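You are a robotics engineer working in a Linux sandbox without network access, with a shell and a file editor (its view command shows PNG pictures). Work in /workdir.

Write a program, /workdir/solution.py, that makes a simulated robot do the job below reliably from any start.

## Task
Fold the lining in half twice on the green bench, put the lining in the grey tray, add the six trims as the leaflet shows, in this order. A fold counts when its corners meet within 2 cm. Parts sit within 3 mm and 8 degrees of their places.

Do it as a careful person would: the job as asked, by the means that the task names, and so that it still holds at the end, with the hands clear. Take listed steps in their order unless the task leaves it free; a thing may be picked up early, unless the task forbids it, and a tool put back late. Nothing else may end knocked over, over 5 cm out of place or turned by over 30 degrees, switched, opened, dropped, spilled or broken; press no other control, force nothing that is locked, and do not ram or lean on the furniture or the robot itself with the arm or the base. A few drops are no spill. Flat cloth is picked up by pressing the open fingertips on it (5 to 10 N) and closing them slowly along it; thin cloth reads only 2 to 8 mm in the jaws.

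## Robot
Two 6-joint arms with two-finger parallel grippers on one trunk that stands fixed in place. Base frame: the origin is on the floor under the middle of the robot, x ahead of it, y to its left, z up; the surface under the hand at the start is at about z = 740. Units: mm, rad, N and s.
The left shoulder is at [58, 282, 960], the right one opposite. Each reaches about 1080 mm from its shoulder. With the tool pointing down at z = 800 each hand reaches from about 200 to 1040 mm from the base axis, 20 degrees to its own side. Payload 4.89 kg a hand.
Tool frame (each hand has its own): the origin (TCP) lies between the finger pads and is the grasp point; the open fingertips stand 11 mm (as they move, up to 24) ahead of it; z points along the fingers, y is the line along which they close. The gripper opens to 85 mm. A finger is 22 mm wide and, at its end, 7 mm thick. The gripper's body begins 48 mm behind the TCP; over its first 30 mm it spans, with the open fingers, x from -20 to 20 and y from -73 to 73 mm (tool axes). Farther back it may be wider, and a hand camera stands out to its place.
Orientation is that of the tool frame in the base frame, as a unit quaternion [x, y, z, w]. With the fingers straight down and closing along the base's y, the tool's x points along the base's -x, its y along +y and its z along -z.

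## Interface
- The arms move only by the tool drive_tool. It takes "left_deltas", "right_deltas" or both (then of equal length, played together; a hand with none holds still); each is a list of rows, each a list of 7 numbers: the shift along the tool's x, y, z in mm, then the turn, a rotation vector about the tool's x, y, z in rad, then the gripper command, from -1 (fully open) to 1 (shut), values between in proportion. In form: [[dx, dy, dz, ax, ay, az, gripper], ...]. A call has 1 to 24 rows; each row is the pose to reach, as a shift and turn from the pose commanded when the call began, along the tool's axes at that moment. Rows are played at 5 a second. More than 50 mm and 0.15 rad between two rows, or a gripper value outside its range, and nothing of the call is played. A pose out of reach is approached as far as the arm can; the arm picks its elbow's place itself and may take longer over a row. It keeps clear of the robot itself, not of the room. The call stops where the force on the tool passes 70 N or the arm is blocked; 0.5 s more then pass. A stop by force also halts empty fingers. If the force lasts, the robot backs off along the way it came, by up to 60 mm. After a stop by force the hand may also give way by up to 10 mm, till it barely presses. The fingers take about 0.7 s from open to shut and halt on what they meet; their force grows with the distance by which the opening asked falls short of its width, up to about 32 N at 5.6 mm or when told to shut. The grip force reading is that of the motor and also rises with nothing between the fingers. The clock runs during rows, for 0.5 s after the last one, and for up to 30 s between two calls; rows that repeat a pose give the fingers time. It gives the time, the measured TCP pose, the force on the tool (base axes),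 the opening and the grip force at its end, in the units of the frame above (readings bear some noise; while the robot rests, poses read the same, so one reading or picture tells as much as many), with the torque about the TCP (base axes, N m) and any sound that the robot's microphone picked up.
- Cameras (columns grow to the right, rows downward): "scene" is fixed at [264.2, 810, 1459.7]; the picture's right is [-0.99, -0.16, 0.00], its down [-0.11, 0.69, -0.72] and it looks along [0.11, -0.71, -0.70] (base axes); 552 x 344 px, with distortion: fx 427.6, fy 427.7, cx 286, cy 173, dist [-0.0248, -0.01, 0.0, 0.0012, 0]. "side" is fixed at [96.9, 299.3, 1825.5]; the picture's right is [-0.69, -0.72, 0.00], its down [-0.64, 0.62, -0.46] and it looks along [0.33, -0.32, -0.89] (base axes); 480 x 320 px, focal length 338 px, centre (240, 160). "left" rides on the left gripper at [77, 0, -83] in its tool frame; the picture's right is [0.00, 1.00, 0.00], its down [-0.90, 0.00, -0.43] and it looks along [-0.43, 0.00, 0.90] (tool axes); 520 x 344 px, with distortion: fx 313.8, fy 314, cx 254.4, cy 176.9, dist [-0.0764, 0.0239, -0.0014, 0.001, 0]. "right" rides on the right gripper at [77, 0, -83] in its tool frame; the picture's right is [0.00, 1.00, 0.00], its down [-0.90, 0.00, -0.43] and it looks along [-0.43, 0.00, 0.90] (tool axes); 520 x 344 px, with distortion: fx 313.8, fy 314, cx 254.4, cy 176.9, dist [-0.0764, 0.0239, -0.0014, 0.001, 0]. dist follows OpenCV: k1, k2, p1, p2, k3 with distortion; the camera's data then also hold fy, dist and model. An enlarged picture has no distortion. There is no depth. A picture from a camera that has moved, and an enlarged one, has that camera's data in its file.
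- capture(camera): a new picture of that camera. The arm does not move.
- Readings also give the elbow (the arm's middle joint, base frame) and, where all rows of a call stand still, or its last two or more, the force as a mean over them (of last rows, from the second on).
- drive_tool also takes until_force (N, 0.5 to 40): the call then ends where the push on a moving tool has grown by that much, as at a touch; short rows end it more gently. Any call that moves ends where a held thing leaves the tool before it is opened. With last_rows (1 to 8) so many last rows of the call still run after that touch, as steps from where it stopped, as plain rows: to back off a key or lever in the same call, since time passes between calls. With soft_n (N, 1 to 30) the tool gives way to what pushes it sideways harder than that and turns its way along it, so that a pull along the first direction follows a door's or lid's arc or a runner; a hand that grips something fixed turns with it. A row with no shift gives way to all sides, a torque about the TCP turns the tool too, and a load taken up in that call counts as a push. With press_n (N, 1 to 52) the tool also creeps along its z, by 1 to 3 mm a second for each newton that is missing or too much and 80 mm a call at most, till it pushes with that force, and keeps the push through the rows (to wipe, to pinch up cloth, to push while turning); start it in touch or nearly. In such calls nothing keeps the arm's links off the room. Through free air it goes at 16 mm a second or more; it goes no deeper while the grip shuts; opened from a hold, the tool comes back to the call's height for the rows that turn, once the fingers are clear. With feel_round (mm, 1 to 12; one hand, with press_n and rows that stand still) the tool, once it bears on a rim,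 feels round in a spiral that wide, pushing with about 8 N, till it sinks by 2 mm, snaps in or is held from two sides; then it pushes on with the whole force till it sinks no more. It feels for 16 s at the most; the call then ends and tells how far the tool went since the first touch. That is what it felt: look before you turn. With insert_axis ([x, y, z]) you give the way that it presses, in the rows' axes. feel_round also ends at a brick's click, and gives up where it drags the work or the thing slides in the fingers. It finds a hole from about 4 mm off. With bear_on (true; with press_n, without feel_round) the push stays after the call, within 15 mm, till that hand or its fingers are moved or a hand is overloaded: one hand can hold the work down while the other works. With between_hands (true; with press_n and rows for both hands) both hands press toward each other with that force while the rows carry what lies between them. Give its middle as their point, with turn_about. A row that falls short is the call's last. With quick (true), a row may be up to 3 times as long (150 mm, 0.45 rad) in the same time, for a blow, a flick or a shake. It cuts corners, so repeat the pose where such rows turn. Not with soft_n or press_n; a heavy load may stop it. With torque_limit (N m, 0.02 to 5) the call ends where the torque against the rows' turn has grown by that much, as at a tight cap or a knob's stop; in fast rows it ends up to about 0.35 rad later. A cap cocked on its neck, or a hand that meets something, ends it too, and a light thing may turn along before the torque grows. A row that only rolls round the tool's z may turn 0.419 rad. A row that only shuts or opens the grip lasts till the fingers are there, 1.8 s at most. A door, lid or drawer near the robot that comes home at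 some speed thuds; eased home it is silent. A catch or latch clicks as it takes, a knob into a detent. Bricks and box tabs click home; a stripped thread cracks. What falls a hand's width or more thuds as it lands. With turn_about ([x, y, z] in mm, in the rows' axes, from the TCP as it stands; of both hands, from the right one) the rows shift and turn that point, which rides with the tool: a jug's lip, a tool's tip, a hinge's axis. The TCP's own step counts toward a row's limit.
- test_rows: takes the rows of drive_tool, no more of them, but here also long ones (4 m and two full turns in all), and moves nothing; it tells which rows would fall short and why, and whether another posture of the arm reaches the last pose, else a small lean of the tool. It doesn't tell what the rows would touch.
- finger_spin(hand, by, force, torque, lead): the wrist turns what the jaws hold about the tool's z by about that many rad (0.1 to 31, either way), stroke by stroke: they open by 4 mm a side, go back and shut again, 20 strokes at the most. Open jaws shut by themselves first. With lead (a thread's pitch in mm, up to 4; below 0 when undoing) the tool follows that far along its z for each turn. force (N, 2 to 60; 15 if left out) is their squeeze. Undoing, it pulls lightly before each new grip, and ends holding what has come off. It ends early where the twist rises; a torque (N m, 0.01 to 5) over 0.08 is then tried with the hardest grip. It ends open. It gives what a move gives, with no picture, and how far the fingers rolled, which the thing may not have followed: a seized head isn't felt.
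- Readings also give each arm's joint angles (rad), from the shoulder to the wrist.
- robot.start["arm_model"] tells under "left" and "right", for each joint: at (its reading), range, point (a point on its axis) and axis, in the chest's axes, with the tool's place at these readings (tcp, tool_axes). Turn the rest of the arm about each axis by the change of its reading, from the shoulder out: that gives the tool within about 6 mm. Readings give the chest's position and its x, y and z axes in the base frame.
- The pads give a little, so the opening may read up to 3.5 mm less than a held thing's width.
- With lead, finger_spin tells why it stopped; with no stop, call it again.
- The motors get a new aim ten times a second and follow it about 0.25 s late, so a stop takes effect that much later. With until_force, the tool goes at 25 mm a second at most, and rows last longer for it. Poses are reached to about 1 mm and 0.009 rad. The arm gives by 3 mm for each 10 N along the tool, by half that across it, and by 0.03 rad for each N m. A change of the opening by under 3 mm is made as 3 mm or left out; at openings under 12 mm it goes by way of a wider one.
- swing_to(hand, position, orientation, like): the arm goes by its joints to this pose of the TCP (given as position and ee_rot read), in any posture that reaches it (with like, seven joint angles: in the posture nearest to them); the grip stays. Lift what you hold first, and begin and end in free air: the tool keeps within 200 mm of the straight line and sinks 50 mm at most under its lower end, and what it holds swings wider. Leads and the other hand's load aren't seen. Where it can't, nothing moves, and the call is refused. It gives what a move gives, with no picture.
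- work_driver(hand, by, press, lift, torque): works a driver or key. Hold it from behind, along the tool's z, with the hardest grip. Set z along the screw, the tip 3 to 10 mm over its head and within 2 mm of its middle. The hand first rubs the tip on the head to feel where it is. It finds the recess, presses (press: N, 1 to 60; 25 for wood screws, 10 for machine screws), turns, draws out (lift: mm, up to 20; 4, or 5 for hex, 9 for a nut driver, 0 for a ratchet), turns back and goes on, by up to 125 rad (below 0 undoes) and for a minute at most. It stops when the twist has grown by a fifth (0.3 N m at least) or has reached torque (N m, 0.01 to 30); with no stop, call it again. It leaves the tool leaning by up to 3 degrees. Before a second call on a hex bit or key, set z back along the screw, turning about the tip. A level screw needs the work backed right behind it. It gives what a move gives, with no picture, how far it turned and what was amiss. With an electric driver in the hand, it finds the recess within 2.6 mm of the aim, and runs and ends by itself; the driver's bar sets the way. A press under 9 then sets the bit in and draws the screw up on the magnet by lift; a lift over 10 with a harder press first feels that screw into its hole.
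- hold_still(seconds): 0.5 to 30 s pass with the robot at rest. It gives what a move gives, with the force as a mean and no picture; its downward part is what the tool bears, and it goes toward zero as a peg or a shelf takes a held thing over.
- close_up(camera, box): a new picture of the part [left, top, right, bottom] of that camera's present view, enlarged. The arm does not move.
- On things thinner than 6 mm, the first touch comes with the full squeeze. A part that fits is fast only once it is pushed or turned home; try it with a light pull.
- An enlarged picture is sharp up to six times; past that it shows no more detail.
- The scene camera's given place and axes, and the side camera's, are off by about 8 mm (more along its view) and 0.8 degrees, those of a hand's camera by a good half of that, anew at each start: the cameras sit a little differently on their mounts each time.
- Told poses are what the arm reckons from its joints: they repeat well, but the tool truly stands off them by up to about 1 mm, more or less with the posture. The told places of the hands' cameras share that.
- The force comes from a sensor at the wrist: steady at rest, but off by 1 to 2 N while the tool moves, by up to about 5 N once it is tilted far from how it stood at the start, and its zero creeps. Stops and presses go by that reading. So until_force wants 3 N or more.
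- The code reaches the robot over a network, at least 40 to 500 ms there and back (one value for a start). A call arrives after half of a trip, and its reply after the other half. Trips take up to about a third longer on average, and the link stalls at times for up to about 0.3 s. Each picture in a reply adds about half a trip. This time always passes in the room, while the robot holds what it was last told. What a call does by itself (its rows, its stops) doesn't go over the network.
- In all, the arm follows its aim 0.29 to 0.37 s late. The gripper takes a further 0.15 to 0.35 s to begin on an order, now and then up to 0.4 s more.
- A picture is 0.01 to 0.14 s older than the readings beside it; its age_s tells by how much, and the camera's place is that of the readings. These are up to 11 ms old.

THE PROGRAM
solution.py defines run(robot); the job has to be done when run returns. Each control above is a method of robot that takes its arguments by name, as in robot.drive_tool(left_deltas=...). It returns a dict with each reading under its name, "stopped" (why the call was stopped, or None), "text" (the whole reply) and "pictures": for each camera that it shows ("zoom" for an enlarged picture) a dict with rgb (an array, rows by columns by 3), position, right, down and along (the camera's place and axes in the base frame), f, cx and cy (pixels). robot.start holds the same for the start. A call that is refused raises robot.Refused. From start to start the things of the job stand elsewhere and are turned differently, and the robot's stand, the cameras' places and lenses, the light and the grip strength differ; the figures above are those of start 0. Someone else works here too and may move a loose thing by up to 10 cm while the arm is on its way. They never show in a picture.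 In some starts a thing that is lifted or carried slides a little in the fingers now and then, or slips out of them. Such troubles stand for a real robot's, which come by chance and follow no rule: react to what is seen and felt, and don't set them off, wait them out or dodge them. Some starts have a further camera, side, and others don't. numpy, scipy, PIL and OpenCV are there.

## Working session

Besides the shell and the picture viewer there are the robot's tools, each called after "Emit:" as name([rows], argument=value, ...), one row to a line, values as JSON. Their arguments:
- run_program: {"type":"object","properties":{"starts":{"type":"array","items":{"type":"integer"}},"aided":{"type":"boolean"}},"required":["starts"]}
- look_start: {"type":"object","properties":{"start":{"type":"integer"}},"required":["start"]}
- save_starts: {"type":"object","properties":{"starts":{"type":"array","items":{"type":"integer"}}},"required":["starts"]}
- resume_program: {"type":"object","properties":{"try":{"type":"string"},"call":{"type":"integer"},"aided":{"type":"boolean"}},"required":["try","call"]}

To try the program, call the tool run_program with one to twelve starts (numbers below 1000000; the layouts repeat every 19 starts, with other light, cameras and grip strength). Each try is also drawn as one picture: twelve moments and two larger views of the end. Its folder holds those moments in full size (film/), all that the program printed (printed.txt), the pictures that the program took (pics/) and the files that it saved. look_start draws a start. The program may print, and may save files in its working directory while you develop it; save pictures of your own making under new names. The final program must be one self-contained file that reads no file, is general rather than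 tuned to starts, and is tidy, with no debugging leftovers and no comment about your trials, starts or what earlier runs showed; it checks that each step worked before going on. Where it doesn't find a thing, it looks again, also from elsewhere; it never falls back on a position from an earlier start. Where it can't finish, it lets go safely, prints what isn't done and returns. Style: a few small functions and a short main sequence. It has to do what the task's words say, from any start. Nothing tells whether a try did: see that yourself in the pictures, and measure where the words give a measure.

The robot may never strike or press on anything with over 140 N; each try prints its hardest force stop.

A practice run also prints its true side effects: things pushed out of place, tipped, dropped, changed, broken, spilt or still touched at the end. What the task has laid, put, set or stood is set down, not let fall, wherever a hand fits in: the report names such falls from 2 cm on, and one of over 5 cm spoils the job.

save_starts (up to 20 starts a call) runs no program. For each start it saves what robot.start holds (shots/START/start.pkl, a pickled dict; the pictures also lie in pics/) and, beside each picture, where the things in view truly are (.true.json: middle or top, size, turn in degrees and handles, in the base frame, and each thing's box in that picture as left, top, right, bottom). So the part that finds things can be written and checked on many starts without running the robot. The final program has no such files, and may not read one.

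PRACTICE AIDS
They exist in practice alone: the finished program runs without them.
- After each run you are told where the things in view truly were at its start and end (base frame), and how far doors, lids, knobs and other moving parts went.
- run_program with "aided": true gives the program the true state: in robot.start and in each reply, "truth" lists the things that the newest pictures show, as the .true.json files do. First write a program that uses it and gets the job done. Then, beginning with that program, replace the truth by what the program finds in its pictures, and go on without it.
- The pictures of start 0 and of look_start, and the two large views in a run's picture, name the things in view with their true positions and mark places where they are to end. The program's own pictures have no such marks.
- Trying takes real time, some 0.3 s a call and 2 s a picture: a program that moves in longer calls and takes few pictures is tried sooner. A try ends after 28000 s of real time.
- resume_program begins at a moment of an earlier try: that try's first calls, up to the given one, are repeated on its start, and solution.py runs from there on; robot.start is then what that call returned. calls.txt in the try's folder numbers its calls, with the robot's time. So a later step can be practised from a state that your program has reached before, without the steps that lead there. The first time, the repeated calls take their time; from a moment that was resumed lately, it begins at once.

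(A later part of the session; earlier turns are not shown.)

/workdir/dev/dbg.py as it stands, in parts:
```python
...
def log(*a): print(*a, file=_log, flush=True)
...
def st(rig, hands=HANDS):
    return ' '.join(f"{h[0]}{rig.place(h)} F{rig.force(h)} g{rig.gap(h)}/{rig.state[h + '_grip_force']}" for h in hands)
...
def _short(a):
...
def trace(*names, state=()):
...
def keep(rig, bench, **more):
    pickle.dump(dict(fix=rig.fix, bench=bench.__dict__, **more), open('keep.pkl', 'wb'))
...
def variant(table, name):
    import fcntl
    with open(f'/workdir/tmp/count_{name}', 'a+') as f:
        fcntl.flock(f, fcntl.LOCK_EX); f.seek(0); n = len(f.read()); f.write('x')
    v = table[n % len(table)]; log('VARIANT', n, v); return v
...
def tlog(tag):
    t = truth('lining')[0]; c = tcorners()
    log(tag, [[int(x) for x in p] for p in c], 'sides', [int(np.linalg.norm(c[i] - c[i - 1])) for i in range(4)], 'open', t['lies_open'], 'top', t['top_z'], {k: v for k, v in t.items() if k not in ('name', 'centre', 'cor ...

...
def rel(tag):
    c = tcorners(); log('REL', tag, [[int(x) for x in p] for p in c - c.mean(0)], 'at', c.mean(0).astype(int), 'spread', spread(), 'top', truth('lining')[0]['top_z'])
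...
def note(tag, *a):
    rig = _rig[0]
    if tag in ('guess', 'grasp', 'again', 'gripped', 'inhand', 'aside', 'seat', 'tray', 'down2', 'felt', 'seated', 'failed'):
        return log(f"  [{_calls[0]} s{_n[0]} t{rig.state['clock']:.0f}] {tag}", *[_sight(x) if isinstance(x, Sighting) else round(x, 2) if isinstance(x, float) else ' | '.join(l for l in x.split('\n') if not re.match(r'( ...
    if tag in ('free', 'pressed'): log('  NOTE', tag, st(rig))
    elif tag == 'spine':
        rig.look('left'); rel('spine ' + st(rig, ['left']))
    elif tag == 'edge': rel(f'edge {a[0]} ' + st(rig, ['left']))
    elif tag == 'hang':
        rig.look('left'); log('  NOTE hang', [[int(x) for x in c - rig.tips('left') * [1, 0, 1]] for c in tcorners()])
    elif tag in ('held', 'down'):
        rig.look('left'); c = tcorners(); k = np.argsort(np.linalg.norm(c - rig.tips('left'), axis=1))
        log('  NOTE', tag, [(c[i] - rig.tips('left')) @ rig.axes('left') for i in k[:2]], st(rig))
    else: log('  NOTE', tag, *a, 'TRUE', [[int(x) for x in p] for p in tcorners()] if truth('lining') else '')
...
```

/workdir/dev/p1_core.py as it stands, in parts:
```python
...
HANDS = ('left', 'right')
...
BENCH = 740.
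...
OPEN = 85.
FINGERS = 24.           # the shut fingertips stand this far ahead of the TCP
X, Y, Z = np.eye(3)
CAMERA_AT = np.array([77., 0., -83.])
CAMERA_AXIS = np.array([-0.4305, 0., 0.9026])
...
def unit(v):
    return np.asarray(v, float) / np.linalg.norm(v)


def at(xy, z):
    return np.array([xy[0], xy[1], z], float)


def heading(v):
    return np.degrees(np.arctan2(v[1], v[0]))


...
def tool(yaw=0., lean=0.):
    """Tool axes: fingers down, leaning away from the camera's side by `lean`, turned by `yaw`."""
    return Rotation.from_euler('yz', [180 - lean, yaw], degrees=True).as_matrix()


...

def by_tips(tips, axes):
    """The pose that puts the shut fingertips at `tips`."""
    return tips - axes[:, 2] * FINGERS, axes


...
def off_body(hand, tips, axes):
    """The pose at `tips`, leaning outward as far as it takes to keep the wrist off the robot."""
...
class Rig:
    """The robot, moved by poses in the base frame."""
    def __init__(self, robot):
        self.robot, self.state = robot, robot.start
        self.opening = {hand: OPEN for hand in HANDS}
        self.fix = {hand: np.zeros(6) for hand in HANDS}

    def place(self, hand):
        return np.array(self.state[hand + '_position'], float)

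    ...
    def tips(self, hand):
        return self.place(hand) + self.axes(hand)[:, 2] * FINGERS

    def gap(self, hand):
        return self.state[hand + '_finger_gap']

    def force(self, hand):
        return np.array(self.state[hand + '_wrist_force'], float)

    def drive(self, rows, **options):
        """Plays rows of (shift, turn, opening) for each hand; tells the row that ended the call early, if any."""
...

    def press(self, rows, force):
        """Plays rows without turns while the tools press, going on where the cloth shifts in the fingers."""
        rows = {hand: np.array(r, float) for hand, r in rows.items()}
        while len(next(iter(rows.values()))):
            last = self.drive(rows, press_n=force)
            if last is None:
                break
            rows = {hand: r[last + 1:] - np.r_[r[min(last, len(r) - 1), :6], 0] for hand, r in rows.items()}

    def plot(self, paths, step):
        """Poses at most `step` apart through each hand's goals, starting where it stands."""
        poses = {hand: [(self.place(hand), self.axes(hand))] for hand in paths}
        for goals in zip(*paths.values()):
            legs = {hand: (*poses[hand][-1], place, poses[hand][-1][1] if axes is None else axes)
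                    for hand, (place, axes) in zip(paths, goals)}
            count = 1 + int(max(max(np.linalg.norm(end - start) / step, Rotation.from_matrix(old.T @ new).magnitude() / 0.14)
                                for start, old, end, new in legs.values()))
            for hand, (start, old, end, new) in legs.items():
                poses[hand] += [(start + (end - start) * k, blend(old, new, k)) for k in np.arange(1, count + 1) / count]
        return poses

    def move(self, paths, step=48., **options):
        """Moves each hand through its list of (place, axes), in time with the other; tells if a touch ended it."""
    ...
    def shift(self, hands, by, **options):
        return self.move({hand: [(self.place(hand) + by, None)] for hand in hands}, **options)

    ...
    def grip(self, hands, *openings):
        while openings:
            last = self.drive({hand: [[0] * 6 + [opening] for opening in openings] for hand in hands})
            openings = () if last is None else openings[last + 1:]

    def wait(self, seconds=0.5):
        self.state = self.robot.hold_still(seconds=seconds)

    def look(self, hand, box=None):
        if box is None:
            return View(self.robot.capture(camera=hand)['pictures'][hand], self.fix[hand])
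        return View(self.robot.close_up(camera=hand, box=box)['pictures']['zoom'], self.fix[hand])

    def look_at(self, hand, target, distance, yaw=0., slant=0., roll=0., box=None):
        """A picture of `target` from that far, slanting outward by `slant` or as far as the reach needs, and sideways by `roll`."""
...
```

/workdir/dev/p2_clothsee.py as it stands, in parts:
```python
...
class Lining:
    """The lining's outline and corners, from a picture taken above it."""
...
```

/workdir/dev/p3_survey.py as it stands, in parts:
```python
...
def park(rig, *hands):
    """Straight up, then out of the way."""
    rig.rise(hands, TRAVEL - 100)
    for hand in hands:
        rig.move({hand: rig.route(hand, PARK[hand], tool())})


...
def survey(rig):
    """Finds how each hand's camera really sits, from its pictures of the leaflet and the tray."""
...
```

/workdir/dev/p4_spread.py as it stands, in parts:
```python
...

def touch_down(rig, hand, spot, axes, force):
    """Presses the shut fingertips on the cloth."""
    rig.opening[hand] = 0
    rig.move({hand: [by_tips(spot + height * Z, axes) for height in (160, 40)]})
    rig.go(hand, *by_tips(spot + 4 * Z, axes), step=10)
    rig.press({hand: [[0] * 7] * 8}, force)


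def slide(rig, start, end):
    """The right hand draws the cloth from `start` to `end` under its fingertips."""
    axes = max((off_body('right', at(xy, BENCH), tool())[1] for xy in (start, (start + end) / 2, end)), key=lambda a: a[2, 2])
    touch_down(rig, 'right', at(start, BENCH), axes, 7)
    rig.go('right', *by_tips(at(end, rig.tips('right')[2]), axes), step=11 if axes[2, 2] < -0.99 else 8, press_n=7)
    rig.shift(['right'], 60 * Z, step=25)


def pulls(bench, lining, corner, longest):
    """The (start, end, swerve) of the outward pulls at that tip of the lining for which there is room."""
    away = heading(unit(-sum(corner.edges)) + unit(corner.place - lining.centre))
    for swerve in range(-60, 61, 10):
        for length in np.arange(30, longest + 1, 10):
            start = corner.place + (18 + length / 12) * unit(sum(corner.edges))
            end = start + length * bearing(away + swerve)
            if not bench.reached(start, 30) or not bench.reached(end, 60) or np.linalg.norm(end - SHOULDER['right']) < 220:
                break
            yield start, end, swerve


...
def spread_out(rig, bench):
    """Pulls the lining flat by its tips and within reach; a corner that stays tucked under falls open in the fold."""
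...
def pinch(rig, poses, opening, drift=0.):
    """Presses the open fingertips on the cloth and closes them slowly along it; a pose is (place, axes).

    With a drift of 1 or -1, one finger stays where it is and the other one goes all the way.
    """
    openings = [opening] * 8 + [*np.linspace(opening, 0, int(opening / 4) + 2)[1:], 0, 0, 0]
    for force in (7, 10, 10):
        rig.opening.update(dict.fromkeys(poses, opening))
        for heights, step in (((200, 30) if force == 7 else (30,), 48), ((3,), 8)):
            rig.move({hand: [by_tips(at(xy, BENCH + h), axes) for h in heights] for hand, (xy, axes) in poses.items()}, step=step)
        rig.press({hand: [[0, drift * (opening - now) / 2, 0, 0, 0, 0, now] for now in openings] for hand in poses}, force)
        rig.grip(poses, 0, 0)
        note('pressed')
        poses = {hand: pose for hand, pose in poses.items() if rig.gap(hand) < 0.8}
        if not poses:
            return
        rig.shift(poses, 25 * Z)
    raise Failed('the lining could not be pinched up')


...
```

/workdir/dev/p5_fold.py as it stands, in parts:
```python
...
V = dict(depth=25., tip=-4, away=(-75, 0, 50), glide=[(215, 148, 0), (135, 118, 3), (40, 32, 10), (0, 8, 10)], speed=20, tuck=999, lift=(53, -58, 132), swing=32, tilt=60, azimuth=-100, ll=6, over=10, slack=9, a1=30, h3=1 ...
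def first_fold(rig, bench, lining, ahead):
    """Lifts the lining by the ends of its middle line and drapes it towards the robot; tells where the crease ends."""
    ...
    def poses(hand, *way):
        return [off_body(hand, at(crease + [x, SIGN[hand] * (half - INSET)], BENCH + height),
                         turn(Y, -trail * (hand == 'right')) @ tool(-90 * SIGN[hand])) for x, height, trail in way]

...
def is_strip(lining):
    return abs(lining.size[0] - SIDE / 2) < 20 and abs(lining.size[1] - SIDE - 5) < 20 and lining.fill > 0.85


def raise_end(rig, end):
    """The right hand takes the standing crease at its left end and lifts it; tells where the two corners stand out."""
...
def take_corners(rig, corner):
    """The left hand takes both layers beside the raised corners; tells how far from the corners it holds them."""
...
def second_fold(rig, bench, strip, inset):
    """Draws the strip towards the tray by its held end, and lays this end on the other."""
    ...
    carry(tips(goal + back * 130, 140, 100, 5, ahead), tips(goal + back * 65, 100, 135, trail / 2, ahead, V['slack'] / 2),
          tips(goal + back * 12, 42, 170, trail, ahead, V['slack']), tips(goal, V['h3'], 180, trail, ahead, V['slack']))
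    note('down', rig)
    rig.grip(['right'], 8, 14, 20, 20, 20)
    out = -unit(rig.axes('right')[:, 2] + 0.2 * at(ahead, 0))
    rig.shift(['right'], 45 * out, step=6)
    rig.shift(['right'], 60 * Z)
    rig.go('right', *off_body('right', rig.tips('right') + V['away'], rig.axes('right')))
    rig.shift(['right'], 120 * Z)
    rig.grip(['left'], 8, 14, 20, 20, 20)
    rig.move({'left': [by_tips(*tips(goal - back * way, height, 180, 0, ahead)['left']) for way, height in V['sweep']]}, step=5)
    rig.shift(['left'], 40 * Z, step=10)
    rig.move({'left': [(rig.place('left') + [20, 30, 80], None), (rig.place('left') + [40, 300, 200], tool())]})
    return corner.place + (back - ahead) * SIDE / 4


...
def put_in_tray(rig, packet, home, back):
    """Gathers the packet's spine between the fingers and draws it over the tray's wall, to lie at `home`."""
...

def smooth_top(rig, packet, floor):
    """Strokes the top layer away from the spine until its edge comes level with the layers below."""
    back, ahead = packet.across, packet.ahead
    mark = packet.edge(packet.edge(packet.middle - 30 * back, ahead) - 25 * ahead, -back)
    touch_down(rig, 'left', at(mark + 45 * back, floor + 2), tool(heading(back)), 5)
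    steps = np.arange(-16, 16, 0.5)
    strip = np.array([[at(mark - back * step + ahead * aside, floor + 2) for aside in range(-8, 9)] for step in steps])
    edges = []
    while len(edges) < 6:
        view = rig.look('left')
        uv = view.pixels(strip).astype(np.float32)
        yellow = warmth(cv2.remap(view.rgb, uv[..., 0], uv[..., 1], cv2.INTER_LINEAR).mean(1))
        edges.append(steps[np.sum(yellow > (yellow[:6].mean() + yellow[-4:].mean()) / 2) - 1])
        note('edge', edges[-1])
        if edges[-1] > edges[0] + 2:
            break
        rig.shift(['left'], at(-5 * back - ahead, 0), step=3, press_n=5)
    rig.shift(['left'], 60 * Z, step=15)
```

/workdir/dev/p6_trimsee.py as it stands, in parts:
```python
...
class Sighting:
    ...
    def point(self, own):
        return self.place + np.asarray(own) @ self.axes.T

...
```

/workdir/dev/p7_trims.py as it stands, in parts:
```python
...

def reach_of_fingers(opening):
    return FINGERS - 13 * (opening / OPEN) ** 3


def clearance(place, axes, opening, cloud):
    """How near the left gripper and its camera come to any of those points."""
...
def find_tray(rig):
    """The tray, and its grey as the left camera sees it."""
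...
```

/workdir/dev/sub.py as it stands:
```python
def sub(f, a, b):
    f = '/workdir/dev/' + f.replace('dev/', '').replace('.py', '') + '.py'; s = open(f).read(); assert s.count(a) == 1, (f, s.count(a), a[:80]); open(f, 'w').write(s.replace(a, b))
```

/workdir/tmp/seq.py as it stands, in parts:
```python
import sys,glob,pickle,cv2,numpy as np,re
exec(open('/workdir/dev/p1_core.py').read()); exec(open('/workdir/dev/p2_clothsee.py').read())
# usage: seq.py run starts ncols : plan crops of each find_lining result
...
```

```bash
cd /workdir; cp dev/p4_spread.py dev/old/p4_v1.py; cp dev/p5_fold.py dev/old/p5_v1.py; cp dev/p1_core.py dev/old/p1_v1.py; cat > tmp/ed.py <<'E'
from sub import sub
import re
s=open('/workdir/dev/p1_core.py').read()
old=s[s.index('    def press(self, rows, force):'):s.index('    def plot(')]
sub('p1_core', old, '''    def press(self, hands, force):
        """Lowers or raises the hands by small steps until each presses down with about that force."""
        for _ in range(15):
            missing = {hand: force - self.force(hand)[2] + self.zero[hand] for hand in hands}
            if max(map(abs, missing.values())) < force / 5 + 0.2:
                return
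            self.drive({hand: [[*-GIVE * missing[hand] * self.axes(hand)[2], 0, 0, 0, self.opening[hand]]] * 2 for hand in hands})

    def touch_down(self, poses, force):
        """Brings each hand's fingertips down at its (place, axes), to press on the cloth there."""
        self.move({hand: [by_tips(at(xy, BENCH + height), axes) for height in (np.clip(self.tips(hand)[2] - BENCH, 40, 180), 40)]
                   for hand, (xy, axes) in poses.items()})
        self.wait()
        self.zero = {hand: self.force(hand)[2] for hand in poses}
        self.shift(poses, -33 * Z, step=7)
        self.press(poses, force)

''')
sub('p1_core', '''X, Y, Z = np.eye(3)
''', '''GIVE = 0.3              # the arm gives by this much for each N along the tool
X, Y, Z = np.eye(3)
''')
sub('p1_core', '''        self.fix = {hand: np.zeros(6) for hand in HANDS}
''', '''        self.fix = {hand: np.zeros(6) for hand in HANDS}
        self.zero = {}
''')
sub('p7_trims', '''def reach_of_fingers(opening):
    return FINGERS - 13 * (opening / OPEN) ** 3


''', '')
sub('p1_core', '''def by_tips(''', '''def reach_of_fingers(opening):
    return FINGERS - 13 * (opening / OPEN) ** 3


def by_tips(''')
s=open('/workdir/dev/p4_spread.py').read()
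sub('p4_spread', s[s.index('def touch_down('):s.index('def pulls(')], '''def slide(rig, start, end):
    """The right hand draws the cloth from `start` to `end` under its fingertips."""
    axes = max((off_body('right', at(xy, BENCH), tool())[1] for xy in (start, (start + end) / 2, end)), key=lambda a: a[2, 2])
    rig.opening['right'] = 0
    rig.touch_down({'right': (start, axes)}, 7)
    legs = 1 + int(np.linalg.norm(end - start) / 55)
    for _ in range(legs):
        rig.press(['right'], 7)
        rig.shift(['right'], at(end - start, 0) / legs, step=10)
        note('leg')
    rig.shift(['right'], 60 * Z, step=25)


''')
sub('p4_spread', s[s.index('    openings = [opening] * 8'):s.index("        note('pressed')")], '''    for force in (7, 10, 10):
        rig.opening.update(dict.fromkeys(poses, opening))
        rig.touch_down(poses, force)
        for wide, narrow in ((opening, opening * 0.7), (opening * 0.7, opening * 0.4), (opening * 0.4, 0)):
            rig.press(poses, force)
            note('closing', wide)
            rig.drive({hand: [[0, drift * (wide - now) / 2, reach_of_fingers(wide) - reach_of_fingers(now), 0, 0, 0, now]
                              for now in np.linspace(wide, narrow, 4)[1:]] for hand in poses})
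            note('closed', narrow)
        rig.grip(poses, 0, 0, 0)
''')
sub('p4_spread', "rig.shift(poses, 25 * Z)\n", "rig.shift(poses, 40 * Z)\n")
s=open('/workdir/dev/p5_fold.py').read()
sub('p5_fold', s[s.index('def smooth_top('):], '''def smooth_top(rig, packet):
    back, ahead = packet.across, packet.ahead
    corner = packet.middle + (ahead * packet.size[0] - back * packet.size[1]) / 2
    for yaw, slant in ((0, 0), (135, 35)):
        rig.look_at('right', at(corner, BENCH), 250, yaw, slant, box=[150, 105, 360, 245])
    rig.opening['right'] = V['sop']
    way = -unit(back + ahead * 0.5)
    rig.touch_down({'right': (corner + back * 50 - ahead * 25, tool(heading(back)))}, V['sF'])
    for step in range(5):
        rig.look('right'); note('edge', step)
        rig.shift(['right'], at(4 * way, 0), step=2)
        rig.press(['right'], V['sF'])
    rig.look('right'); note('edge', 5)
    rig.shift(['right'], 60 * Z, step=10)
    rig.look_at('right', at(corner, BENCH), 250, box=[150, 105, 360, 245])
''')
sub('p5_fold', '''    rig.shift(['right'], 120 * Z)
    rig.grip(['left'], 8, 14, 20, 20, 20)
''', '''    rig.shift(['right'], 120 * Z)
    note('step', 'right off')
    rig.grip(['left'], 8, 14, 20, 20, 20)
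    note('step', 'left open')
''')
sub('p5_fold', '''    rig.shift(['left'], 40 * Z, step=10)
''', '''    note('step', 'swept')
    rig.shift(['left'], 40 * Z, step=10)
''')
sub('dbg', '''    elif tag == 'spine':''', '''    elif tag in ('closing', 'closed', 'leg'): log('  NOTE', tag, *a, *[f'{h[0]} z{rig.place(h)[2]:.1f} F{rig.force(h)[2] - rig.zero[h]:.1f} g{rig.gap(h)}' for h in rig.zero])
    elif tag == 'step':
        rig.look('left'); rel(f'{a[0]} ' + st(rig, ['left']))
    elif tag == 'spine':''')
sub('dbg', "rel(f'edge {a[0]} ' + st(rig, ['left']))", "rel(f'edge {a[0]} ' + st(rig, ['right']))")
E
PYTHONPATH=dev python3 tmp/ed.py
cat > dev/e52.py <<'E'
trace('find_lining', 'first_fold', 'raise_end', 'take_corners', 'second_fold', 'put_in_tray', 'survey', 'put_down', 'opening_pull', 'towing_pull', 'way_to_fold', 'open_tuck', 'unfold', 'smooth_top', state=('pinch', 'slide'))
def run(robot):
    V.update(variant([dict(sF=F, sop=op, over=4, sweep=sw) for F in (2.5, 4, 7) for op in (0, 20) for sw in (((20, 10), (55, 7)), ((20, 13), (55, 10)))], 'e52'))
    rig = Rig(robot); bench = survey(rig); keep(rig, bench); log('site', bench.site, 'spot', bench.spot, 'wall', bench.wall)
    try:
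        tray = find_tray(rig); park(rig, 'left')
        lining, ahead = spread_out(rig, bench); tlog('RESULT flat')
        end = first_fold(rig, bench, lining, ahead)
        strip = find_lining(rig, end + [60, -140]); tlog('RESULT strip ' + str(is_strip(strip)))
        if not is_strip(strip): return
        middle = second_fold(rig, bench, strip, take_corners(rig, raise_end(rig, end)))
        packet = find_lining(rig, middle); rel('RESULT packet ' + _short(packet).split('[\'')[0])
        smooth_top(rig, packet)
        packet = find_lining(rig, middle); park(rig, 'right'); rel('RESULT smooth ' + _short(packet).split('[\'')[0])
        home = tray.point([-60, 0, 0])[:2]
        put_in_tray(rig, packet, home, tray.axes[:2, 1])
        packet = Lining(rig.look_at('left', at(home + [50, 0], BENCH), 350), 750); rel('RESULT tray ' + _short(packet).split('[\'')[0])
    except Failed as e:
        log('RESULT FAILED', e, st(rig)); rig.look('left'); rig.look('right')
    except Exception as e:
        import traceback; log('RESULT CRASH', traceback.format_exc()[-300:]); return
_fl = find_lining
def find_lining(rig, *a):
    if rig.state['clock'] > 520: raise RuntimeError('time')
    return _fl(rig, *a)
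E
dev/mk e52
```

```text
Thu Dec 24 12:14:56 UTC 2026
checked 1510 lines DUPLICATES {'find_lining'}
```

Emit:
run_program(starts=[456,457,458,459,460,461,462,463,464,465,466,467], aided=true)

```text
start 456: the program ran to its end; ended at 526 s after 366 calls; force stops 14, the hardest at 70 N; side effects: none; picture: runs/061_start456/film.png
truly, at the start (base frame, mm): lining middle [407.0, -355.0, 753.0], its own corners [[380.0, -401.0, 741.0], [317.0, -346.0, 741.0], [361.0, -203.0, 741.0], [522.0, -417.0, 741.0]], 38% lying open; green bench top [620.0, 125.0, 740.0], turned 90.0 degrees; grey tray top [360.0, 170.0, 746.0], turned -90.0 degrees; small webbing roll middle [540.0, 433.0, 761.0], turned -9.0 degrees; small thread cone middle [466.0, 446.0, 788.0], turned -84.0 degrees; zip tape roll middle [418.0, 368.0, 764.0], turned -84.0 degrees; wound bobbin middle [406.0, 421.0, 755.0], turned 35.0 degrees; wound bobbin middle [357.0, 361.0, 755.0], turned -50.0 degrees; strap buckle middle [247.0, 392.0, 755.0], turned 75.0 degrees; tray leaflet middle [690.0, -10.0, 873.0], turned -90.0 degrees; grey tray middle [420.0, 170.0, 774.0], turned -90.0 degrees; trims board middle [400.0, 401.0, 747.0], turned -84.0 degrees
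truly, at the end (base frame, mm): lining middle [552.0, -453.0, 741.0], its own corners [[332.0, -457.0, 741.0], [546.0, -235.0, 741.0], [773.0, -442.0, 741.0], [561.0, -669.0, 741.0]], 98% lying open; green bench top [620.0, 125.0, 740.0], turned 90.0 degrees; grey tray top [360.0, 170.0, 746.0], turned -90.0 degrees; small webbing roll middle [540.0, 433.0, 761.0], turned -9.0 degrees; small thread cone middle [466.0, 446.0, 788.0], turned -84.0 degrees; zip tape roll middle [418.0, 368.0, 764.0], turned -84.0 degrees; wound bobbin middle [406.0, 421.0, 755.0], turned 35.0 degrees; wound bobbin middle [357.0, 361.0, 755.0], turned -50.0 degrees; strap buckle middle [247.0, 392.0, 755.0], turned 75.0 degrees; roll of pouch cloth middle [854.0, -400.0, 782.0], turned -180.0 degrees; roll of pouch cloth middle [969.0, -410.0, 790.0], turned -180.0 degrees; trims board middle [400.0, 401.0, 747.0], turned -84.0 degrees; grey tray middle [420.0, 170.0, 774.0], turned -90.0 degrees; tray leaflet middle [690.0, -10.0, 873.0], turned -90.0 degrees

start 457: the program ran to its end; ended at 545 s after 343 calls; force stops 5, the hardest at 70 N; side effects: none; picture: runs/061_start457/film.png
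truly, at the start (base frame, mm): lining middle [535.0, -412.0, 753.0], its own corners [[493.0, -449.0, 741.0], [447.0, -378.0, 741.0], [543.0, -260.0, 741.0], [619.0, -509.0, 741.0]], 39% lying open; green bench top [670.0, 75.0, 740.0], turned 90.0 degrees; grey tray top [410.0, 120.0, 746.0], turned -90.0 degrees; small webbing roll middle [586.0, 300.0, 761.0], turned -94.0 degrees; small thread cone middle [585.0, 474.0, 759.0], turned 177.0 degrees; zip tape roll middle [476.0, 308.0, 764.0], turned -94.0 degrees; wound bobbin middle [457.0, 366.0, 755.0], turned 154.0 degrees; wound bobbin middle [401.0, 367.0, 755.0], turned 131.0 degrees; strap buckle middle [313.0, 347.0, 757.0], turned -23.0 degrees; grey tray middle [470.0, 120.0, 774.0], turned -90.0 degrees; trims board middle [464.0, 344.0, 747.0], turned -94.0 degrees; tray leaflet middle [740.0, -60.0, 873.0], turned -90.0 degrees; roll of pouch cloth middle [904.0, -450.0, 782.0], turned -180.0 degrees
truly, at the end (base frame, mm): lining middle [426.0, -151.0, 743.0], its own corners [[503.0, -225.0, 743.0], [502.0, -228.0, 742.0], [497.0, -225.0, 742.0], [493.0, -225.0, 741.0]], 27% lying open; green bench top [670.0, 75.0, 740.0], turned 90.0 degrees; grey tray top [410.0, 120.0, 746.0], turned -90.0 degrees; small webbing roll middle [586.0, 300.0, 761.0], turned -94.0 degrees; small thread cone middle [585.0, 474.0, 759.0], turned 177.0 degrees; zip tape roll middle [476.0, 308.0, 764.0], turned -94.0 degrees; wound bobbin middle [457.0, 366.0, 755.0], turned 154.0 degrees; wound bobbin middle [401.0, 367.0, 755.0], turned 131.0 degrees; strap buckle middle [313.0, 347.0, 757.0], turned -23.0 degrees; tray leaflet middle [740.0, -57.0, 873.0], turned -90.0 degrees; trims board middle [464.0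, 344.0, 747.0], turned -94.0 degrees; grey tray middle [470.0, 120.0, 774.0], turned -90.0 degrees; roll of pouch cloth middle [904.0, -450.0, 782.0], turned -180.0 degrees

start 458: the program ran to its end; ended at 521 s after 317 calls; force stops 5, the hardest at 70 N; side effects: none; picture: runs/061_start458/film.png
truly, at the start (base frame, mm): lining middle [426.0, -448.0, 758.0], its own corners [[394.0, -480.0, 741.0], [342.0, -437.0, 755.0], [368.0, -394.0, 745.0], [524.0, -515.0, 741.0]], 27% lying open; green bench top [620.0, 125.0, 740.0], turned 90.0 degrees; grey tray top [360.0, 170.0, 746.0], turned -90.0 degrees; small webbing roll middle [582.0, 346.0, 760.0], turned -114.0 degrees; small thread cone middle [529.0, 421.0, 788.0], turned 93.0 degrees; zip tape roll middle [418.0, 372.0, 764.0], turned -18.0 degrees; wound bobbin middle [312.0, 428.0, 755.0], turned -132.0 degrees; wound bobbin middle [407.0, 433.0, 755.0], turned 87.0 degrees; strap buckle middle [295.0, 350.0, 759.0], turned 19.0 degrees; tray leaflet middle [690.0, -10.0, 873.0], turned -90.0 degrees; trims board middle [415.0, 390.0, 747.0], turned -90.0 degrees; grey tray middle [420.0, 170.0, 774.0], turned -90.0 degrees
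truly, at the end (base frame, mm): lining middle [429.0, -160.0, 745.0], its own corners [[493.0, -227.0, 741.0], [489.0, -240.0, 743.0], [514.0, -237.0, 741.0], [499.0, -238.0, 741.0]], 27% lying open; green bench top [620.0, 125.0, 740.0], turned 90.0 degrees; grey tray top [360.0, 170.0, 746.0], turned -90.0 degrees; small webbing roll middle [582.0, 346.0, 760.0], turned -114.0 degrees; small thread cone middle [529.0, 421.0, 788.0], turned 93.0 degrees; zip tape roll middle [418.0, 372.0, 764.0], turned -18.0 degrees; wound bobbin middle [312.0, 428.0, 755.0], turned -132.0 degrees; wound bobbin middle [407.0, 433.0, 755.0], turned 87.0 degrees; strap buckle middle [295.0, 350.0, 759.0], turned 19.0 degrees; tray leaflet middle [690.0, -10.0, 873.0], turned -90.0 degrees; trims board middle [415.0, 390.0, 747.0], turned -90.0 degrees; grey tray middle [420.0, 170.0, 774.0], turned -90.0 degrees

start 459: the program ran to its end; ended at 526 s after 312 calls; force stops 5, the hardest at 70 N; side effects: none; picture: runs/061_start459/film.png
truly, at the start (base frame, mm): lining middle [524.0, -470.0, 755.0], its own corners [[509.0, -512.0, 741.0], [434.0, -485.0, 744.0], [473.0, -320.0, 741.0], [630.0, -528.0, 741.0]], 36% lying open; green bench top [720.0, 25.0, 740.0], turned 90.0 degrees; grey tray top [460.0, 70.0, 746.0], turned -90.0 degrees; small webbing roll middle [608.0, 373.0, 760.0], turned -4.0 degrees; small thread cone middle [434.0, 339.0, 788.0], turned 68.0 degrees; zip tape roll middle [547.0, 258.0, 764.0], turned -88.0 degrees; wound bobbin middle [497.0, 314.0, 755.0], turned 154.0 degrees; wound bobbin middle [479.0, 265.0, 755.0], turned -88.0 degrees; strap buckle middle [361.0, 263.0, 753.0], turned -165.0 degrees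; grey tray middle [520.0, 70.0, 774.0], turned -90.0 degrees; trims board middle [531.0, 292.0, 747.0], turned -88.0 degrees; tray leaflet middle [790.0, -110.0, 873.0], turned -90.0 degrees
truly, at the end (base frame, mm): lining middle [516.0, -498.0, 747.0], its own corners [[438.0, -529.0, 741.0], [480.0, -292.0, 741.0], [721.0, -498.0, 741.0], [467.0, -674.0, 741.0]], 73% lying open; green bench top [720.0, 25.0, 740.0], turned 90.0 degrees; grey tray top [460.0, 70.0, 746.0], turned -90.0 degrees; small webbing roll middle [608.0, 373.0, 760.0], turned -4.0 degrees; small thread cone middle [434.0, 339.0, 788.0], turned 68.0 degrees; zip tape roll middle [547.0, 258.0, 764.0], turned -88.0 degrees; wound bobbin middle [497.0, 314.0, 755.0], turned 154.0 degrees; wound bobbin middle [479.0, 265.0, 755.0], turned -88.0 degrees; strap buckle middle [361.0, 263.0, 753.0], turned -165.0 degrees; trims board middle [531.0, 292.0, 747.0], turned -88.0 degrees

start 460: the program ran to its end; ended at 532 s after 374 calls; force stops 10, the hardest at 70 N; side effects: lining is still touched; picture: runs/061_start460/film.png
truly, at the start (base frame, mm): lining middle [366.0, -433.0, 759.0], its own corners [[320.0, -468.0, 741.0], [298.0, -389.0, 747.0], [323.0, -369.0, 760.0], [451.0, -514.0, 741.0]], 27% lying open; green bench top [620.0, 125.0, 740.0], turned 90.0 degrees; grey tray top [360.0, 170.0, 746.0], turned -90.0 degrees; small webbing roll middle [543.0, 357.0, 761.0], turned 56.0 degrees; small thread cone middle [482.0, 448.0, 788.0], turned -81.0 degrees; zip tape roll middle [435.0, 351.0, 764.0], turned 38.0 degrees; wound bobbin middle [394.0, 424.0, 755.0], turned -47.0 degrees; wound bobbin middle [351.0, 334.0, 755.0], turned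 75.0 degrees; strap buckle middle [274.0, 421.0, 759.0], turned -33.0 degrees; tray leaflet middle [691.0, -38.0, 873.0], turned -90.0 degrees; grey tray middle [420.0, 170.0, 774.0], turned -90.0 degrees; trims board middle [396.0, 383.0, 747.0], turned -91.0 degrees; roll of pouch cloth middle [854.0, -400.0, 782.0], turned -180.0 degrees
truly, at the end (base frame, mm): lining middle [429.0, -375.0, 742.0], its own corners [[418.0, -544.0, 741.0], [219.0, -409.0, 741.0], [401.0, -157.0, 741.0], [641.0, -340.0, 741.0]], 92% lying open; green bench top [620.0, 125.0, 740.0], turned 90.0 degrees; grey tray top [360.0, 170.0, 746.0], turned -90.0 degrees; small webbing roll middle [543.0, 357.0, 761.0], turned 56.0 degrees; small thread cone middle [482.0, 448.0, 788.0], turned -81.0 degrees; zip tape roll middle [435.0, 351.0, 764.0], turned 38.0 degrees; wound bobbin middle [394.0, 424.0, 755.0], turned -47.0 degrees; wound bobbin middle [351.0, 334.0, 755.0], turned 75.0 degrees; strap buckle middle [274.0, 421.0, 759.0], turned -33.0 degrees; tray leaflet middle [691.0, -38.0, 873.0], turned -90.0 degrees; roll of pouch cloth middle [854.0, -400.0, 782.0], turned -180.0 degrees; grey tray middle [420.0, 170.0, 774.0], turned -90.0 degrees

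start 461: the program ran to its end; ended at 522 s after 354 calls; force stops 3, the hardest at 70 N; side effects: none; picture: runs/061_start461/film.png
truly, at the start (base frame, mm): lining middle [456.0, -364.0, 753.0], its own corners [[418.0, -397.0, 741.0], [369.0, -333.0, 741.0], [444.0, -219.0, 741.0], [556.0, -455.0, 741.0]], 38% lying open; green bench top [620.0, 125.0, 740.0], turned 90.0 degrees; grey tray top [360.0, 170.0, 746.0], turned -90.0 degrees; small webbing roll middle [545.0, 360.0, 761.0], turned -87.0 degrees; small thread cone middle [517.0, 528.0, 759.0], turned -20.0 degrees; zip tape roll middle [421.0, 362.0, 764.0], turned 98.0 degrees; wound bobbin middle [363.0, 426.0, 755.0], turned -87.0 degrees; wound bobbin middle [336.0, 363.0, 755.0], turned 163.0 degrees; strap buckle middle [274.0, 382.0, 758.0], turned 118.0 degrees; tray leaflet middle [690.0, -10.0, 873.0], turned -90.0 degrees; trims board middle [418.0, 389.0, 747.0], turned -87.0 degrees; grey tray middle [420.0, 170.0, 774.0], turned -90.0 degrees; roll of pouch cloth middle [854.0, -400.0, 782.0], turned -180.0 degrees
truly, at the end (base frame, mm): lining middle [420.0, -132.0, 745.0], its own corners [[519.0, -181.0, 743.0], [515.0, -199.0, 741.0], [511.0, -181.0, 741.0], [476.0, -199.0, 741.0]], 27% lying open; green bench top [620.0, 125.0, 740.0], turned 90.0 degrees; grey tray top [360.0, 170.0, 746.0], turned -90.0 degrees; small webbing roll middle [545.0, 360.0, 761.0], turned -87.0 degrees; small thread cone middle [517.0, 528.0, 759.0], turned -20.0 degrees; zip tape roll middle [421.0, 362.0, 764.0], turned 98.0 degrees; wound bobbin middle [363.0, 426.0, 755.0], turned -87.0 degrees; wound bobbin middle [336.0, 363.0, 755.0], turned 163.0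 degrees; strap buckle middle [274.0, 382.0, 758.0], turned 118.0 degrees; tray leaflet middle [690.0, -10.0, 873.0], turned -90.0 degrees; grey tray middle [420.0, 170.0, 774.0], turned -90.0 degrees; trims board middle [418.0, 389.0, 747.0], turned -87.0 degrees

start 462: the program ran to its end; ended at 668 s after 414 calls; force stops 9, the hardest at 70 N; side effects: none; picture: runs/061_start462/film.png
truly, at the start (base frame, mm): lining middle [458.0, -534.0, 754.0], its own corners [[429.0, -572.0, 741.0], [367.0, -522.0, 742.0], [404.0, -438.0, 749.0], [570.0, -592.0, 741.0]], 33% lying open; green bench top [620.0, 25.0, 740.0], turned 90.0 degrees; grey tray top [360.0, 70.0, 746.0], turned -90.0 degrees; small webbing roll middle [564.0, 312.0, 761.0], turned 98.0 degrees; small thread cone middle [442.0, 431.0, 759.0], turned -173.0 degrees; zip tape roll middle [418.0, 240.0, 764.0], turned -80.0 degrees; wound bobbin middle [317.0, 251.0, 755.0], turned -170.0 degrees; wound bobbin middle [321.0, 328.0, 755.0], turned 23.0 degrees; strap buckle middle [245.0, 306.0, 752.0], turned -90.0 degrees; grey tray middle [420.0, 70.0, 774.0], turned -90.0 degrees; trims board middle [415.0, 290.0, 747.0], turned -90.0 degrees; roll of pouch cloth middle [854.0, -500.0, 782.0], turned -180.0 degrees; tray leaflet middle [690.0, -110.0, 873.0], turned -90.0 degrees; roll of pouch cloth middle [969.0, -510.0, 790.0], turned -180.0 degrees
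truly, at the end (base frame, mm): lining middle [436.0, -270.0, 741.0], its own corners [[508.0, -422.0, 741.0], [508.0, -112.0, 741.0], [512.0, -110.0, 742.0], [512.0, -426.0, 741.0]], 52% lying open; green bench top [620.0, 25.0, 740.0], turned 90.0 degrees; grey tray top [360.0, 70.0, 746.0], turned -90.0 degrees; small webbing roll middle [564.0, 312.0, 761.0], turned 98.0 degrees; small thread cone middle [442.0, 431.0, 759.0], turned -173.0 degrees; zip tape roll middle [418.0, 240.0, 764.0], turned -80.0 degrees; wound bobbin middle [317.0, 251.0, 755.0], turned -170.0 degrees; wound bobbin middle [321.0, 328.0, 755.0], turned 23.0 degrees; strap buckle middle [245.0, 306.0, 752.0], turned -90.0 degrees; grey tray middle [420.0, 70.0, 774.0], turned -90.0 degrees; tray leaflet middle [690.0, -110.0, 873.0], turned -90.0 degrees; trims board middle [415.0, 290.0, 747.0], turned -90.0 degrees

start 463: the program ran to its end; ended at 543 s after 327 calls; force stops 11, the hardest at 70 N; side effects: none; picture: runs/061_start463/film.png
truly, at the start (base frame, mm): lining middle [359.0, -552.0, 758.0], its own corners [[320.0, -564.0, 741.0], [282.0, -499.0, 750.0], [344.0, -476.0, 791.0], [409.0, -661.0, 741.0]], 29% lying open; green bench top [620.0, 25.0, 740.0], turned 90.0 degrees; grey tray top [360.0, 70.0, 746.0], turned -90.0 degrees; small webbing roll middle [563.0, 351.0, 761.0], turned -111.0 degrees; small thread cone middle [469.0, 332.0, 788.0], turned -87.0 degrees; zip tape roll middle [418.0, 257.0, 764.0], turned -87.0 degrees; wound bobbin middle [400.0, 317.0, 755.0], turned -38.0 degrees; wound bobbin middle [350.0, 264.0, 755.0], turned -87.0 degrees; strap buckle middle [271.0, 353.0, 755.0], turned 64.0 degrees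; tray leaflet middle [690.0, -110.0, 873.0], turned -90.0 degrees; grey tray middle [420.0, 70.0, 774.0], turned -90.0 degrees; trims board middle [401.0, 291.0, 747.0], turned -87.0 degrees
truly, at the end (base frame, mm): lining middle [448.0, -503.0, 741.0], its own corners [[319.0, -648.0, 741.0], [295.0, -342.0, 741.0], [611.0, -349.0, 741.0], [599.0, -662.0, 741.0]], 98% lying open; green bench top [620.0, 25.0, 740.0], turned 90.0 degrees; grey tray top [360.0, 70.0, 746.0], turned -90.0 degrees; small webbing roll middle [563.0, 351.0, 761.0], turned -111.0 degrees; small thread cone middle [469.0, 332.0, 788.0], turned -87.0 degrees; zip tape roll middle [418.0, 257.0, 764.0], turned -87.0 degrees; wound bobbin middle [400.0, 317.0, 755.0], turned -38.0 degrees; wound bobbin middle [350.0, 264.0, 755.0], turned -87.0 degrees; strap buckle middle [271.0, 353.0, 755.0], turned 64.0 degrees; trims board middle [401.0, 291.0, 747.0], turned -87.0 degrees; tray leaflet middle [690.0, -110.0, 873.0], turned -90.0 degrees

start 464: the program ran to its end; ended at 582 s after 387 calls; force stops 9, the hardest at 70 N; side effects: none; picture: runs/061_start464/film.png
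truly, at the start (base frame, mm): lining middle [442.0, -526.0, 756.0], its own corners [[398.0, -546.0, 741.0], [368.0, -473.0, 748.0], [443.0, -446.0, 747.0], [493.0, -634.0, 741.0]], 32% lying open; green bench top [670.0, 75.0, 740.0], turned 90.0 degrees; grey tray top [410.0, 120.0, 746.0], turned -90.0 degrees; small webbing roll middle [634.0, 401.0, 759.0], turned -174.0 degrees; small thread cone middle [489.0, 402.0, 788.0], turned -18.0 degrees; zip tape roll middle [480.0, 305.0, 764.0], turned -90.0 degrees; wound bobbin middle [418.0, 344.0, 755.0], turned 171.0 degrees; wound bobbin middle [373.0, 383.0, 755.0], turned -103.0 degrees; strap buckle middle [565.0, 313.0, 755.0], turned 3.0 degrees; tray leaflet middle [740.0, -60.0, 873.0], turned -90.0 degrees; grey tray middle [470.0, 120.0, 774.0], turned -90.0 degrees; roll of pouch cloth middle [904.0, -450.0, 782.0], turned -180.0 degrees; trims board middle [465.0, 340.0, 747.0], turned -90.0 degrees; roll of pouch cloth middle [1019.0, -460.0, 790.0], turned -180.0 degrees
truly, at the end (base frame, mm): lining middle [423.0, -148.0, 744.0], its own corners [[501.0, -209.0, 741.0], [509.0, -208.0, 743.0], [500.0, -224.0, 742.0], [503.0, -208.0, 741.0]], 26% lying open; green bench top [670.0, 75.0, 740.0], turned 90.0 degrees; grey tray top [410.0, 120.0, 746.0], turned -90.0 degrees; small webbing roll middle [634.0, 401.0, 759.0], turned -174.0 degrees; small thread cone middle [489.0, 402.0, 788.0], turned -18.0 degrees; zip tape roll middle [480.0, 305.0, 764.0], turned -90.0 degrees; wound bobbin middle [418.0, 344.0, 755.0], turned 171.0 degrees; wound bobbin middle [373.0, 383.0, 755.0], turned -103.0 degrees; strap buckle middle [565.0, 313.0, 755.0], turned 3.0 degrees; grey tray middle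 [470.0, 120.0, 774.0], turned -90.0 degrees; tray leaflet middle [740.0, -60.0, 873.0], turned -90.0 degrees; trims board middle [465.0, 340.0, 747.0], turned -90.0 degrees

start 465: the program ran to its end; ended at 521 s after 323 calls; force stops 7, the hardest at 70 N; side effects: none; picture: runs/061_start465/film.png
truly, at the start (base frame, mm): lining middle [388.0, -389.0, 755.0], its own corners [[360.0, -418.0, 741.0], [299.0, -371.0, 745.0], [355.0, -286.0, 741.0], [481.0, -476.0, 741.0]], 32% lying open; green bench top [620.0, 175.0, 740.0], turned 90.0 degrees; grey tray top [360.0, 220.0, 746.0], turned -90.0 degrees; small webbing roll middle [570.0, 451.0, 761.0], turned 163.0 degrees; small thread cone middle [461.0, 476.0, 788.0], turned -113.0 degrees; zip tape roll middle [417.0, 391.0, 764.0], turned -4.0 degrees; wound bobbin middle [399.0, 465.0, 755.0], turned 105.0 degrees; wound bobbin middle [362.0, 415.0, 755.0], turned -90.0 degrees; strap buckle middle [279.0, 424.0, 759.0], turned 163.0 degrees; tray leaflet middle [690.0, 40.0, 873.0], turned -90.0 degrees; trims board middle [415.0, 440.0, 747.0], turned -90.0 degrees; grey tray middle [420.0, 220.0, 774.0], turned -90.0 degrees
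truly, at the end (base frame, mm): lining middle [466.0, -342.0, 746.0], its own corners [[372.0, -402.0, 743.0], [283.0, -270.0, 741.0], [513.0, -191.0, 741.0], [641.0, -461.0, 741.0]], 76% lying open; green bench top [620.0, 175.0, 740.0], turned 90.0 degrees; grey tray top [360.0, 220.0, 746.0], turned -90.0 degrees; small webbing roll middle [570.0, 451.0, 761.0], turned 163.0 degrees; small thread cone middle [461.0, 476.0, 788.0], turned -113.0 degrees; zip tape roll middle [417.0, 391.0, 764.0], turned -4.0 degrees; wound bobbin middle [399.0, 465.0, 755.0], turned 105.0 degrees; wound bobbin middle [362.0, 415.0, 755.0], turned -90.0 degrees; strap buckle middle [279.0, 424.0, 759.0], turned 163.0 degrees; trims board middle [415.0, 440.0, 747.0], turned -90.0 degrees; grey tray middle [420.0, 220.0, 774.0], turned -90.0 degrees

start 466: the program ran to its end; ended at 583 s after 316 calls; force stops 8, the hardest at 70 N; side effects: none; picture: runs/061_start466/film.png
truly, at the start (base frame, mm): lining middle [487.0, -411.0, 754.0], its own corners [[447.0, -431.0, 741.0], [411.0, -368.0, 745.0], [550.0, -257.0, 741.0], [549.0, -514.0, 741.0]], 37% lying open; green bench top [670.0, 75.0, 740.0], turned 90.0 degrees; grey tray top [410.0, 120.0, 746.0], turned -90.0 degrees; small webbing roll middle [603.0, 415.0, 760.0], turned 78.0 degrees; small thread cone middle [338.0, 398.0, 788.0], turned 25.0 degrees; zip tape roll middle [472.0, 302.0, 764.0], turned -89.0 degrees; wound bobbin middle [466.0, 378.0, 755.0], turned 28.0 degrees; wound bobbin middle [405.0, 376.0, 755.0], turned 53.0 degrees; strap buckle middle [303.0, 286.0, 755.0], turned 2.0 degrees; trims board middle [456.0, 337.0, 747.0], turned -89.0 degrees; grey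 tray middle [470.0, 120.0, 774.0], turned -90.0 degrees; tray leaflet middle [740.0, -60.0, 873.0], turned -90.0 degrees; roll of pouch cloth middle [904.0, -450.0, 782.0], turned -180.0 degrees
truly, at the end (base frame, mm): lining middle [408.0, -147.0, 744.0], its own corners [[490.0, -199.0, 741.0], [500.0, -203.0, 742.0], [493.0, -216.0, 741.0], [492.0, -195.0, 741.0]], 26% lying open; green bench top [670.0, 75.0, 740.0], turned 90.0 degrees; grey tray top [410.0, 120.0, 746.0], turned -90.0 degrees; small webbing roll middle [603.0, 415.0, 760.0], turned 78.0 degrees; small thread cone middle [338.0, 398.0, 788.0], turned 25.0 degrees; zip tape roll middle [472.0, 302.0, 764.0], turned -89.0 degrees; wound bobbin middle [466.0, 378.0, 755.0], turned 28.0 degrees; wound bobbin middle [405.0, 376.0, 755.0], turned 53.0 degrees; strap buckle middle [303.0, 286.0, 755.0], turned 2.0 degrees; grey tray middle [470.0, 120.0, 774.0], turned -90.0 degrees; tray leaflet middle [740.0, -60.0, 873.0], turned -90.0 degrees; trims board middle [456.0, 337.0, 747.0], turned -89.0 degrees

start 467: the program ran to its end; ended at 555 s after 392 calls; force stops 13, the hardest at 70 N; side effects: none; picture: runs/061_start467/film.png
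truly, at the start (base frame, mm): lining middle [388.0, -415.0, 755.0], its own corners [[344.0, -440.0, 741.0], [321.0, -399.0, 762.0], [378.0, -278.0, 741.0], [446.0, -496.0, 742.0]], 33% lying open; green bench top [620.0, 125.0, 740.0], turned 90.0 degrees; grey tray top [360.0, 170.0, 746.0], turned -90.0 degrees; small webbing roll middle [564.0, 363.0, 761.0], turned -71.0 degrees; small thread cone middle [534.0, 444.0, 788.0], turned 84.0 degrees; zip tape roll middle [414.0, 367.0, 764.0], turned -91.0 degrees; wound bobbin middle [391.0, 429.0, 755.0], turned -50.0 degrees; wound bobbin middle [346.0, 379.0, 755.0], turned -91.0 degrees; strap buckle middle [249.0, 362.0, 755.0], turned 133.0 degrees; tray leaflet middle [690.0, -10.0, 873.0], turned -90.0 degrees; grey tray middle [420.0, 170.0, 774.0], turned -90.0 degrees; trims board middle [400.0, 402.0, 747.0], turned -91.0 degrees; roll of pouch cloth middle [854.0, -400.0, 782.0], turned -180.0 degrees
truly, at the end (base frame, mm): lining middle [439.0, -368.0, 747.0], its own corners [[357.0, -385.0, 770.0], [268.0, -332.0, 741.0], [537.0, -188.0, 741.0], [590.0, -496.0, 742.0]], 66% lying open; green bench top [620.0, 125.0, 740.0], turned 90.0 degrees; grey tray top [360.0, 170.0, 746.0], turned -90.0 degrees; small webbing roll middle [564.0, 363.0, 761.0], turned -71.0 degrees; small thread cone middle [534.0, 444.0, 788.0], turned 84.0 degrees; zip tape roll middle [414.0, 367.0, 764.0], turned -91.0 degrees; wound bobbin middle [391.0, 429.0, 755.0], turned -50.0 degrees; wound bobbin middle [346.0, 379.0, 755.0], turned -91.0 degrees; strap buckle middle [249.0, 362.0, 755.0], turned 133.0 degrees; trims board middle [400.0, 402.0, 747.0], turned -91.0 degrees; grey tray middle [420.0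, 170.0, 774.0], turned -90.0 degrees
```

```bash
cd /workdir; tmp/res 061
```

```text
== 456 0 {'sF': 2.5, 'sop': 0, 'over': 4, 'sweep': ((20, 10), (55, 7))} acts: ppppxpxTxTxTxTxTxTxTxTxTxTxTxTxTT
 CRASH ~~~~~~~~~~^^^^^^^^^^^^
== 457 8 {'sF': 7, 'sop': 0, 'over': 4, 'sweep': ((20, 10), (55, 7))} acts: ppppxpxTxTxTxTT
 flat [249, 292, 277, 275] open 0.88 top 774.0 {}
 strip True [314, 4, 316, 5] open 0.49 top 759.0 {}
 packet  size[168. 160.5] fill 0.971 rot 5 [[4, 1, 1], [3, -2, 0], [-1, 0, 0], [-5, 0, -1]] at [ 508 -205 742] spread 10 top 755.0
 CRASH packet = find_lining(rig, middle); park(rig, 'right'); rel('RESULT smooth ' + _short(packet).split('[\'')[0])
== 458 2 {'sF': 2.5, 'sop': 20, 'over': 4, 'sweep': ((20, 10), (55, 7))} acts: pxpxpxpxpxpppp
 flat [309, 303, 189, 303] open 0.87 top 761.0 {}
 strip True [12, 311, 37, 312] open 0.52 top 756.0 {}
 packet  size[172. 160.2] fill 0.944 rot 1 [[-5, 7, 0], [-9, -4, 1], [14, 0, 0], [0, -2, 0]] at [ 508 -216 741] spread 24 top 771.0
 CRASH packet = find_lining(rig, middle); park(rig, 'right'); rel('RESULT smooth ' + _short(packet).split('[\'')[0])
== 459 5 {'sF': 4, 'sop': 0, 'over': 4, 'sweep': ((20, 13), (55, 10))} acts: pppxpxpxupxpxuppp
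 CRASH ~~~~~~~~~~^^^^^^^^^^^^
== 460 10 {'sF': 7, 'sop': 20, 'over': 4, 'sweep': ((20, 10), (55, 7))} acts: pxpxpppxpxxxTpxpxTxTxxxx
 flat [300, 244, 309, 309] open 0.93 top 758.0 {}
 FAILED a hand met something l[ 508.8 -260.3 765. ] F[ 0.7 -0.3 1.8] g29.2/0.2 r[ 341.8 -490.2 765.5] F[ 1.3 -0.9 1.8] g27.9/0.2
== 461 4 {'sF': 4, 'sop': 0, 'over': 4, 'sweep': ((20, 10), (55, 7))} acts: ppppppxTpxpxTT
 flat [315, 309, 285, 240] open 0.85 top 776.0 {}
 strip True [314, 13, 315, 39] open 0.53 top 757.0 {}
 CRASH line 1496, in run
 packet = find_lining(rig, middle); rel(' packet ' + _short(packet).split('[\'')[0])
== 462 3 {'sF': 2.5, 'sop': 20, 'over': 4, 'sweep': ((20, 13), (55, 10))} acts: ppxpppppTxTxTxTxTxTxTxTx
 flat [309, 309, 316, 312] open 0.99 top 744.0 {}
 CRASH , line 1493, in run
 strip = find_lining(rig, end + [60, -140]); tlog(' strip ' + str(is_strip(strip)))
== 463 6 {'sF': 4, 'sop': 20, 'over': 4, 'sweep': ((20, 10), (55, 7))} acts: pppxpppxTxTxTxTxTxTxTxTxTx
 CRASH ~~~~~~~~~~^^^^^^^^^^^^
== 464 9 {'sF': 7, 'sop': 0, 'over': 4, 'sweep': ((20, 13), (55, 10))} acts: pxpppxpxpxpxTTxTxTxTx
 flat [256, 290, 313, 311] open 0.97 top 760.0 {}
 strip True [2, 312, 7, 315] open 0.51 top 753.0 {}
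 CRASH line 1496, in run
 packet = find_lining(rig, middle); rel(' packet ' + _short(packet).split('[\'')[0])
== 465 1 {'sF': 2.5, 'sop': 0, 'over': 4, 'sweep': ((20, 13), (55, 10))} acts: pxpxpppxpxxxupxpx
 CRASH ~~~~~~~~~~^^^^^^^^^^^^
== 466 11 {'sF': 7, 'sop': 20, 'over': 4, 'sweep': ((20, 13), (55, 10))} acts: ppppxpxTxTxTxTxTxTxT
 flat [240, 247, 314, 311] open 0.94 top 765.0 {}
 strip True [5, 312, 7, 314] open 0.5 top 755.0 {}
 CRASH line 1496, in run
 packet = find_lining(rig, middle); rel(' packet ' + _short(packet).split('[\'')[0])
== 467 7 {'sF': 4, 'sop': 20, 'over': 4, 'sweep': ((20, 13), (55, 10))} acts: pxpxpxpxpxpppxpxxxxxxxxxxxxxu
 CRASH ~~~~~~~~~~^^^^^^^^^^^^
```

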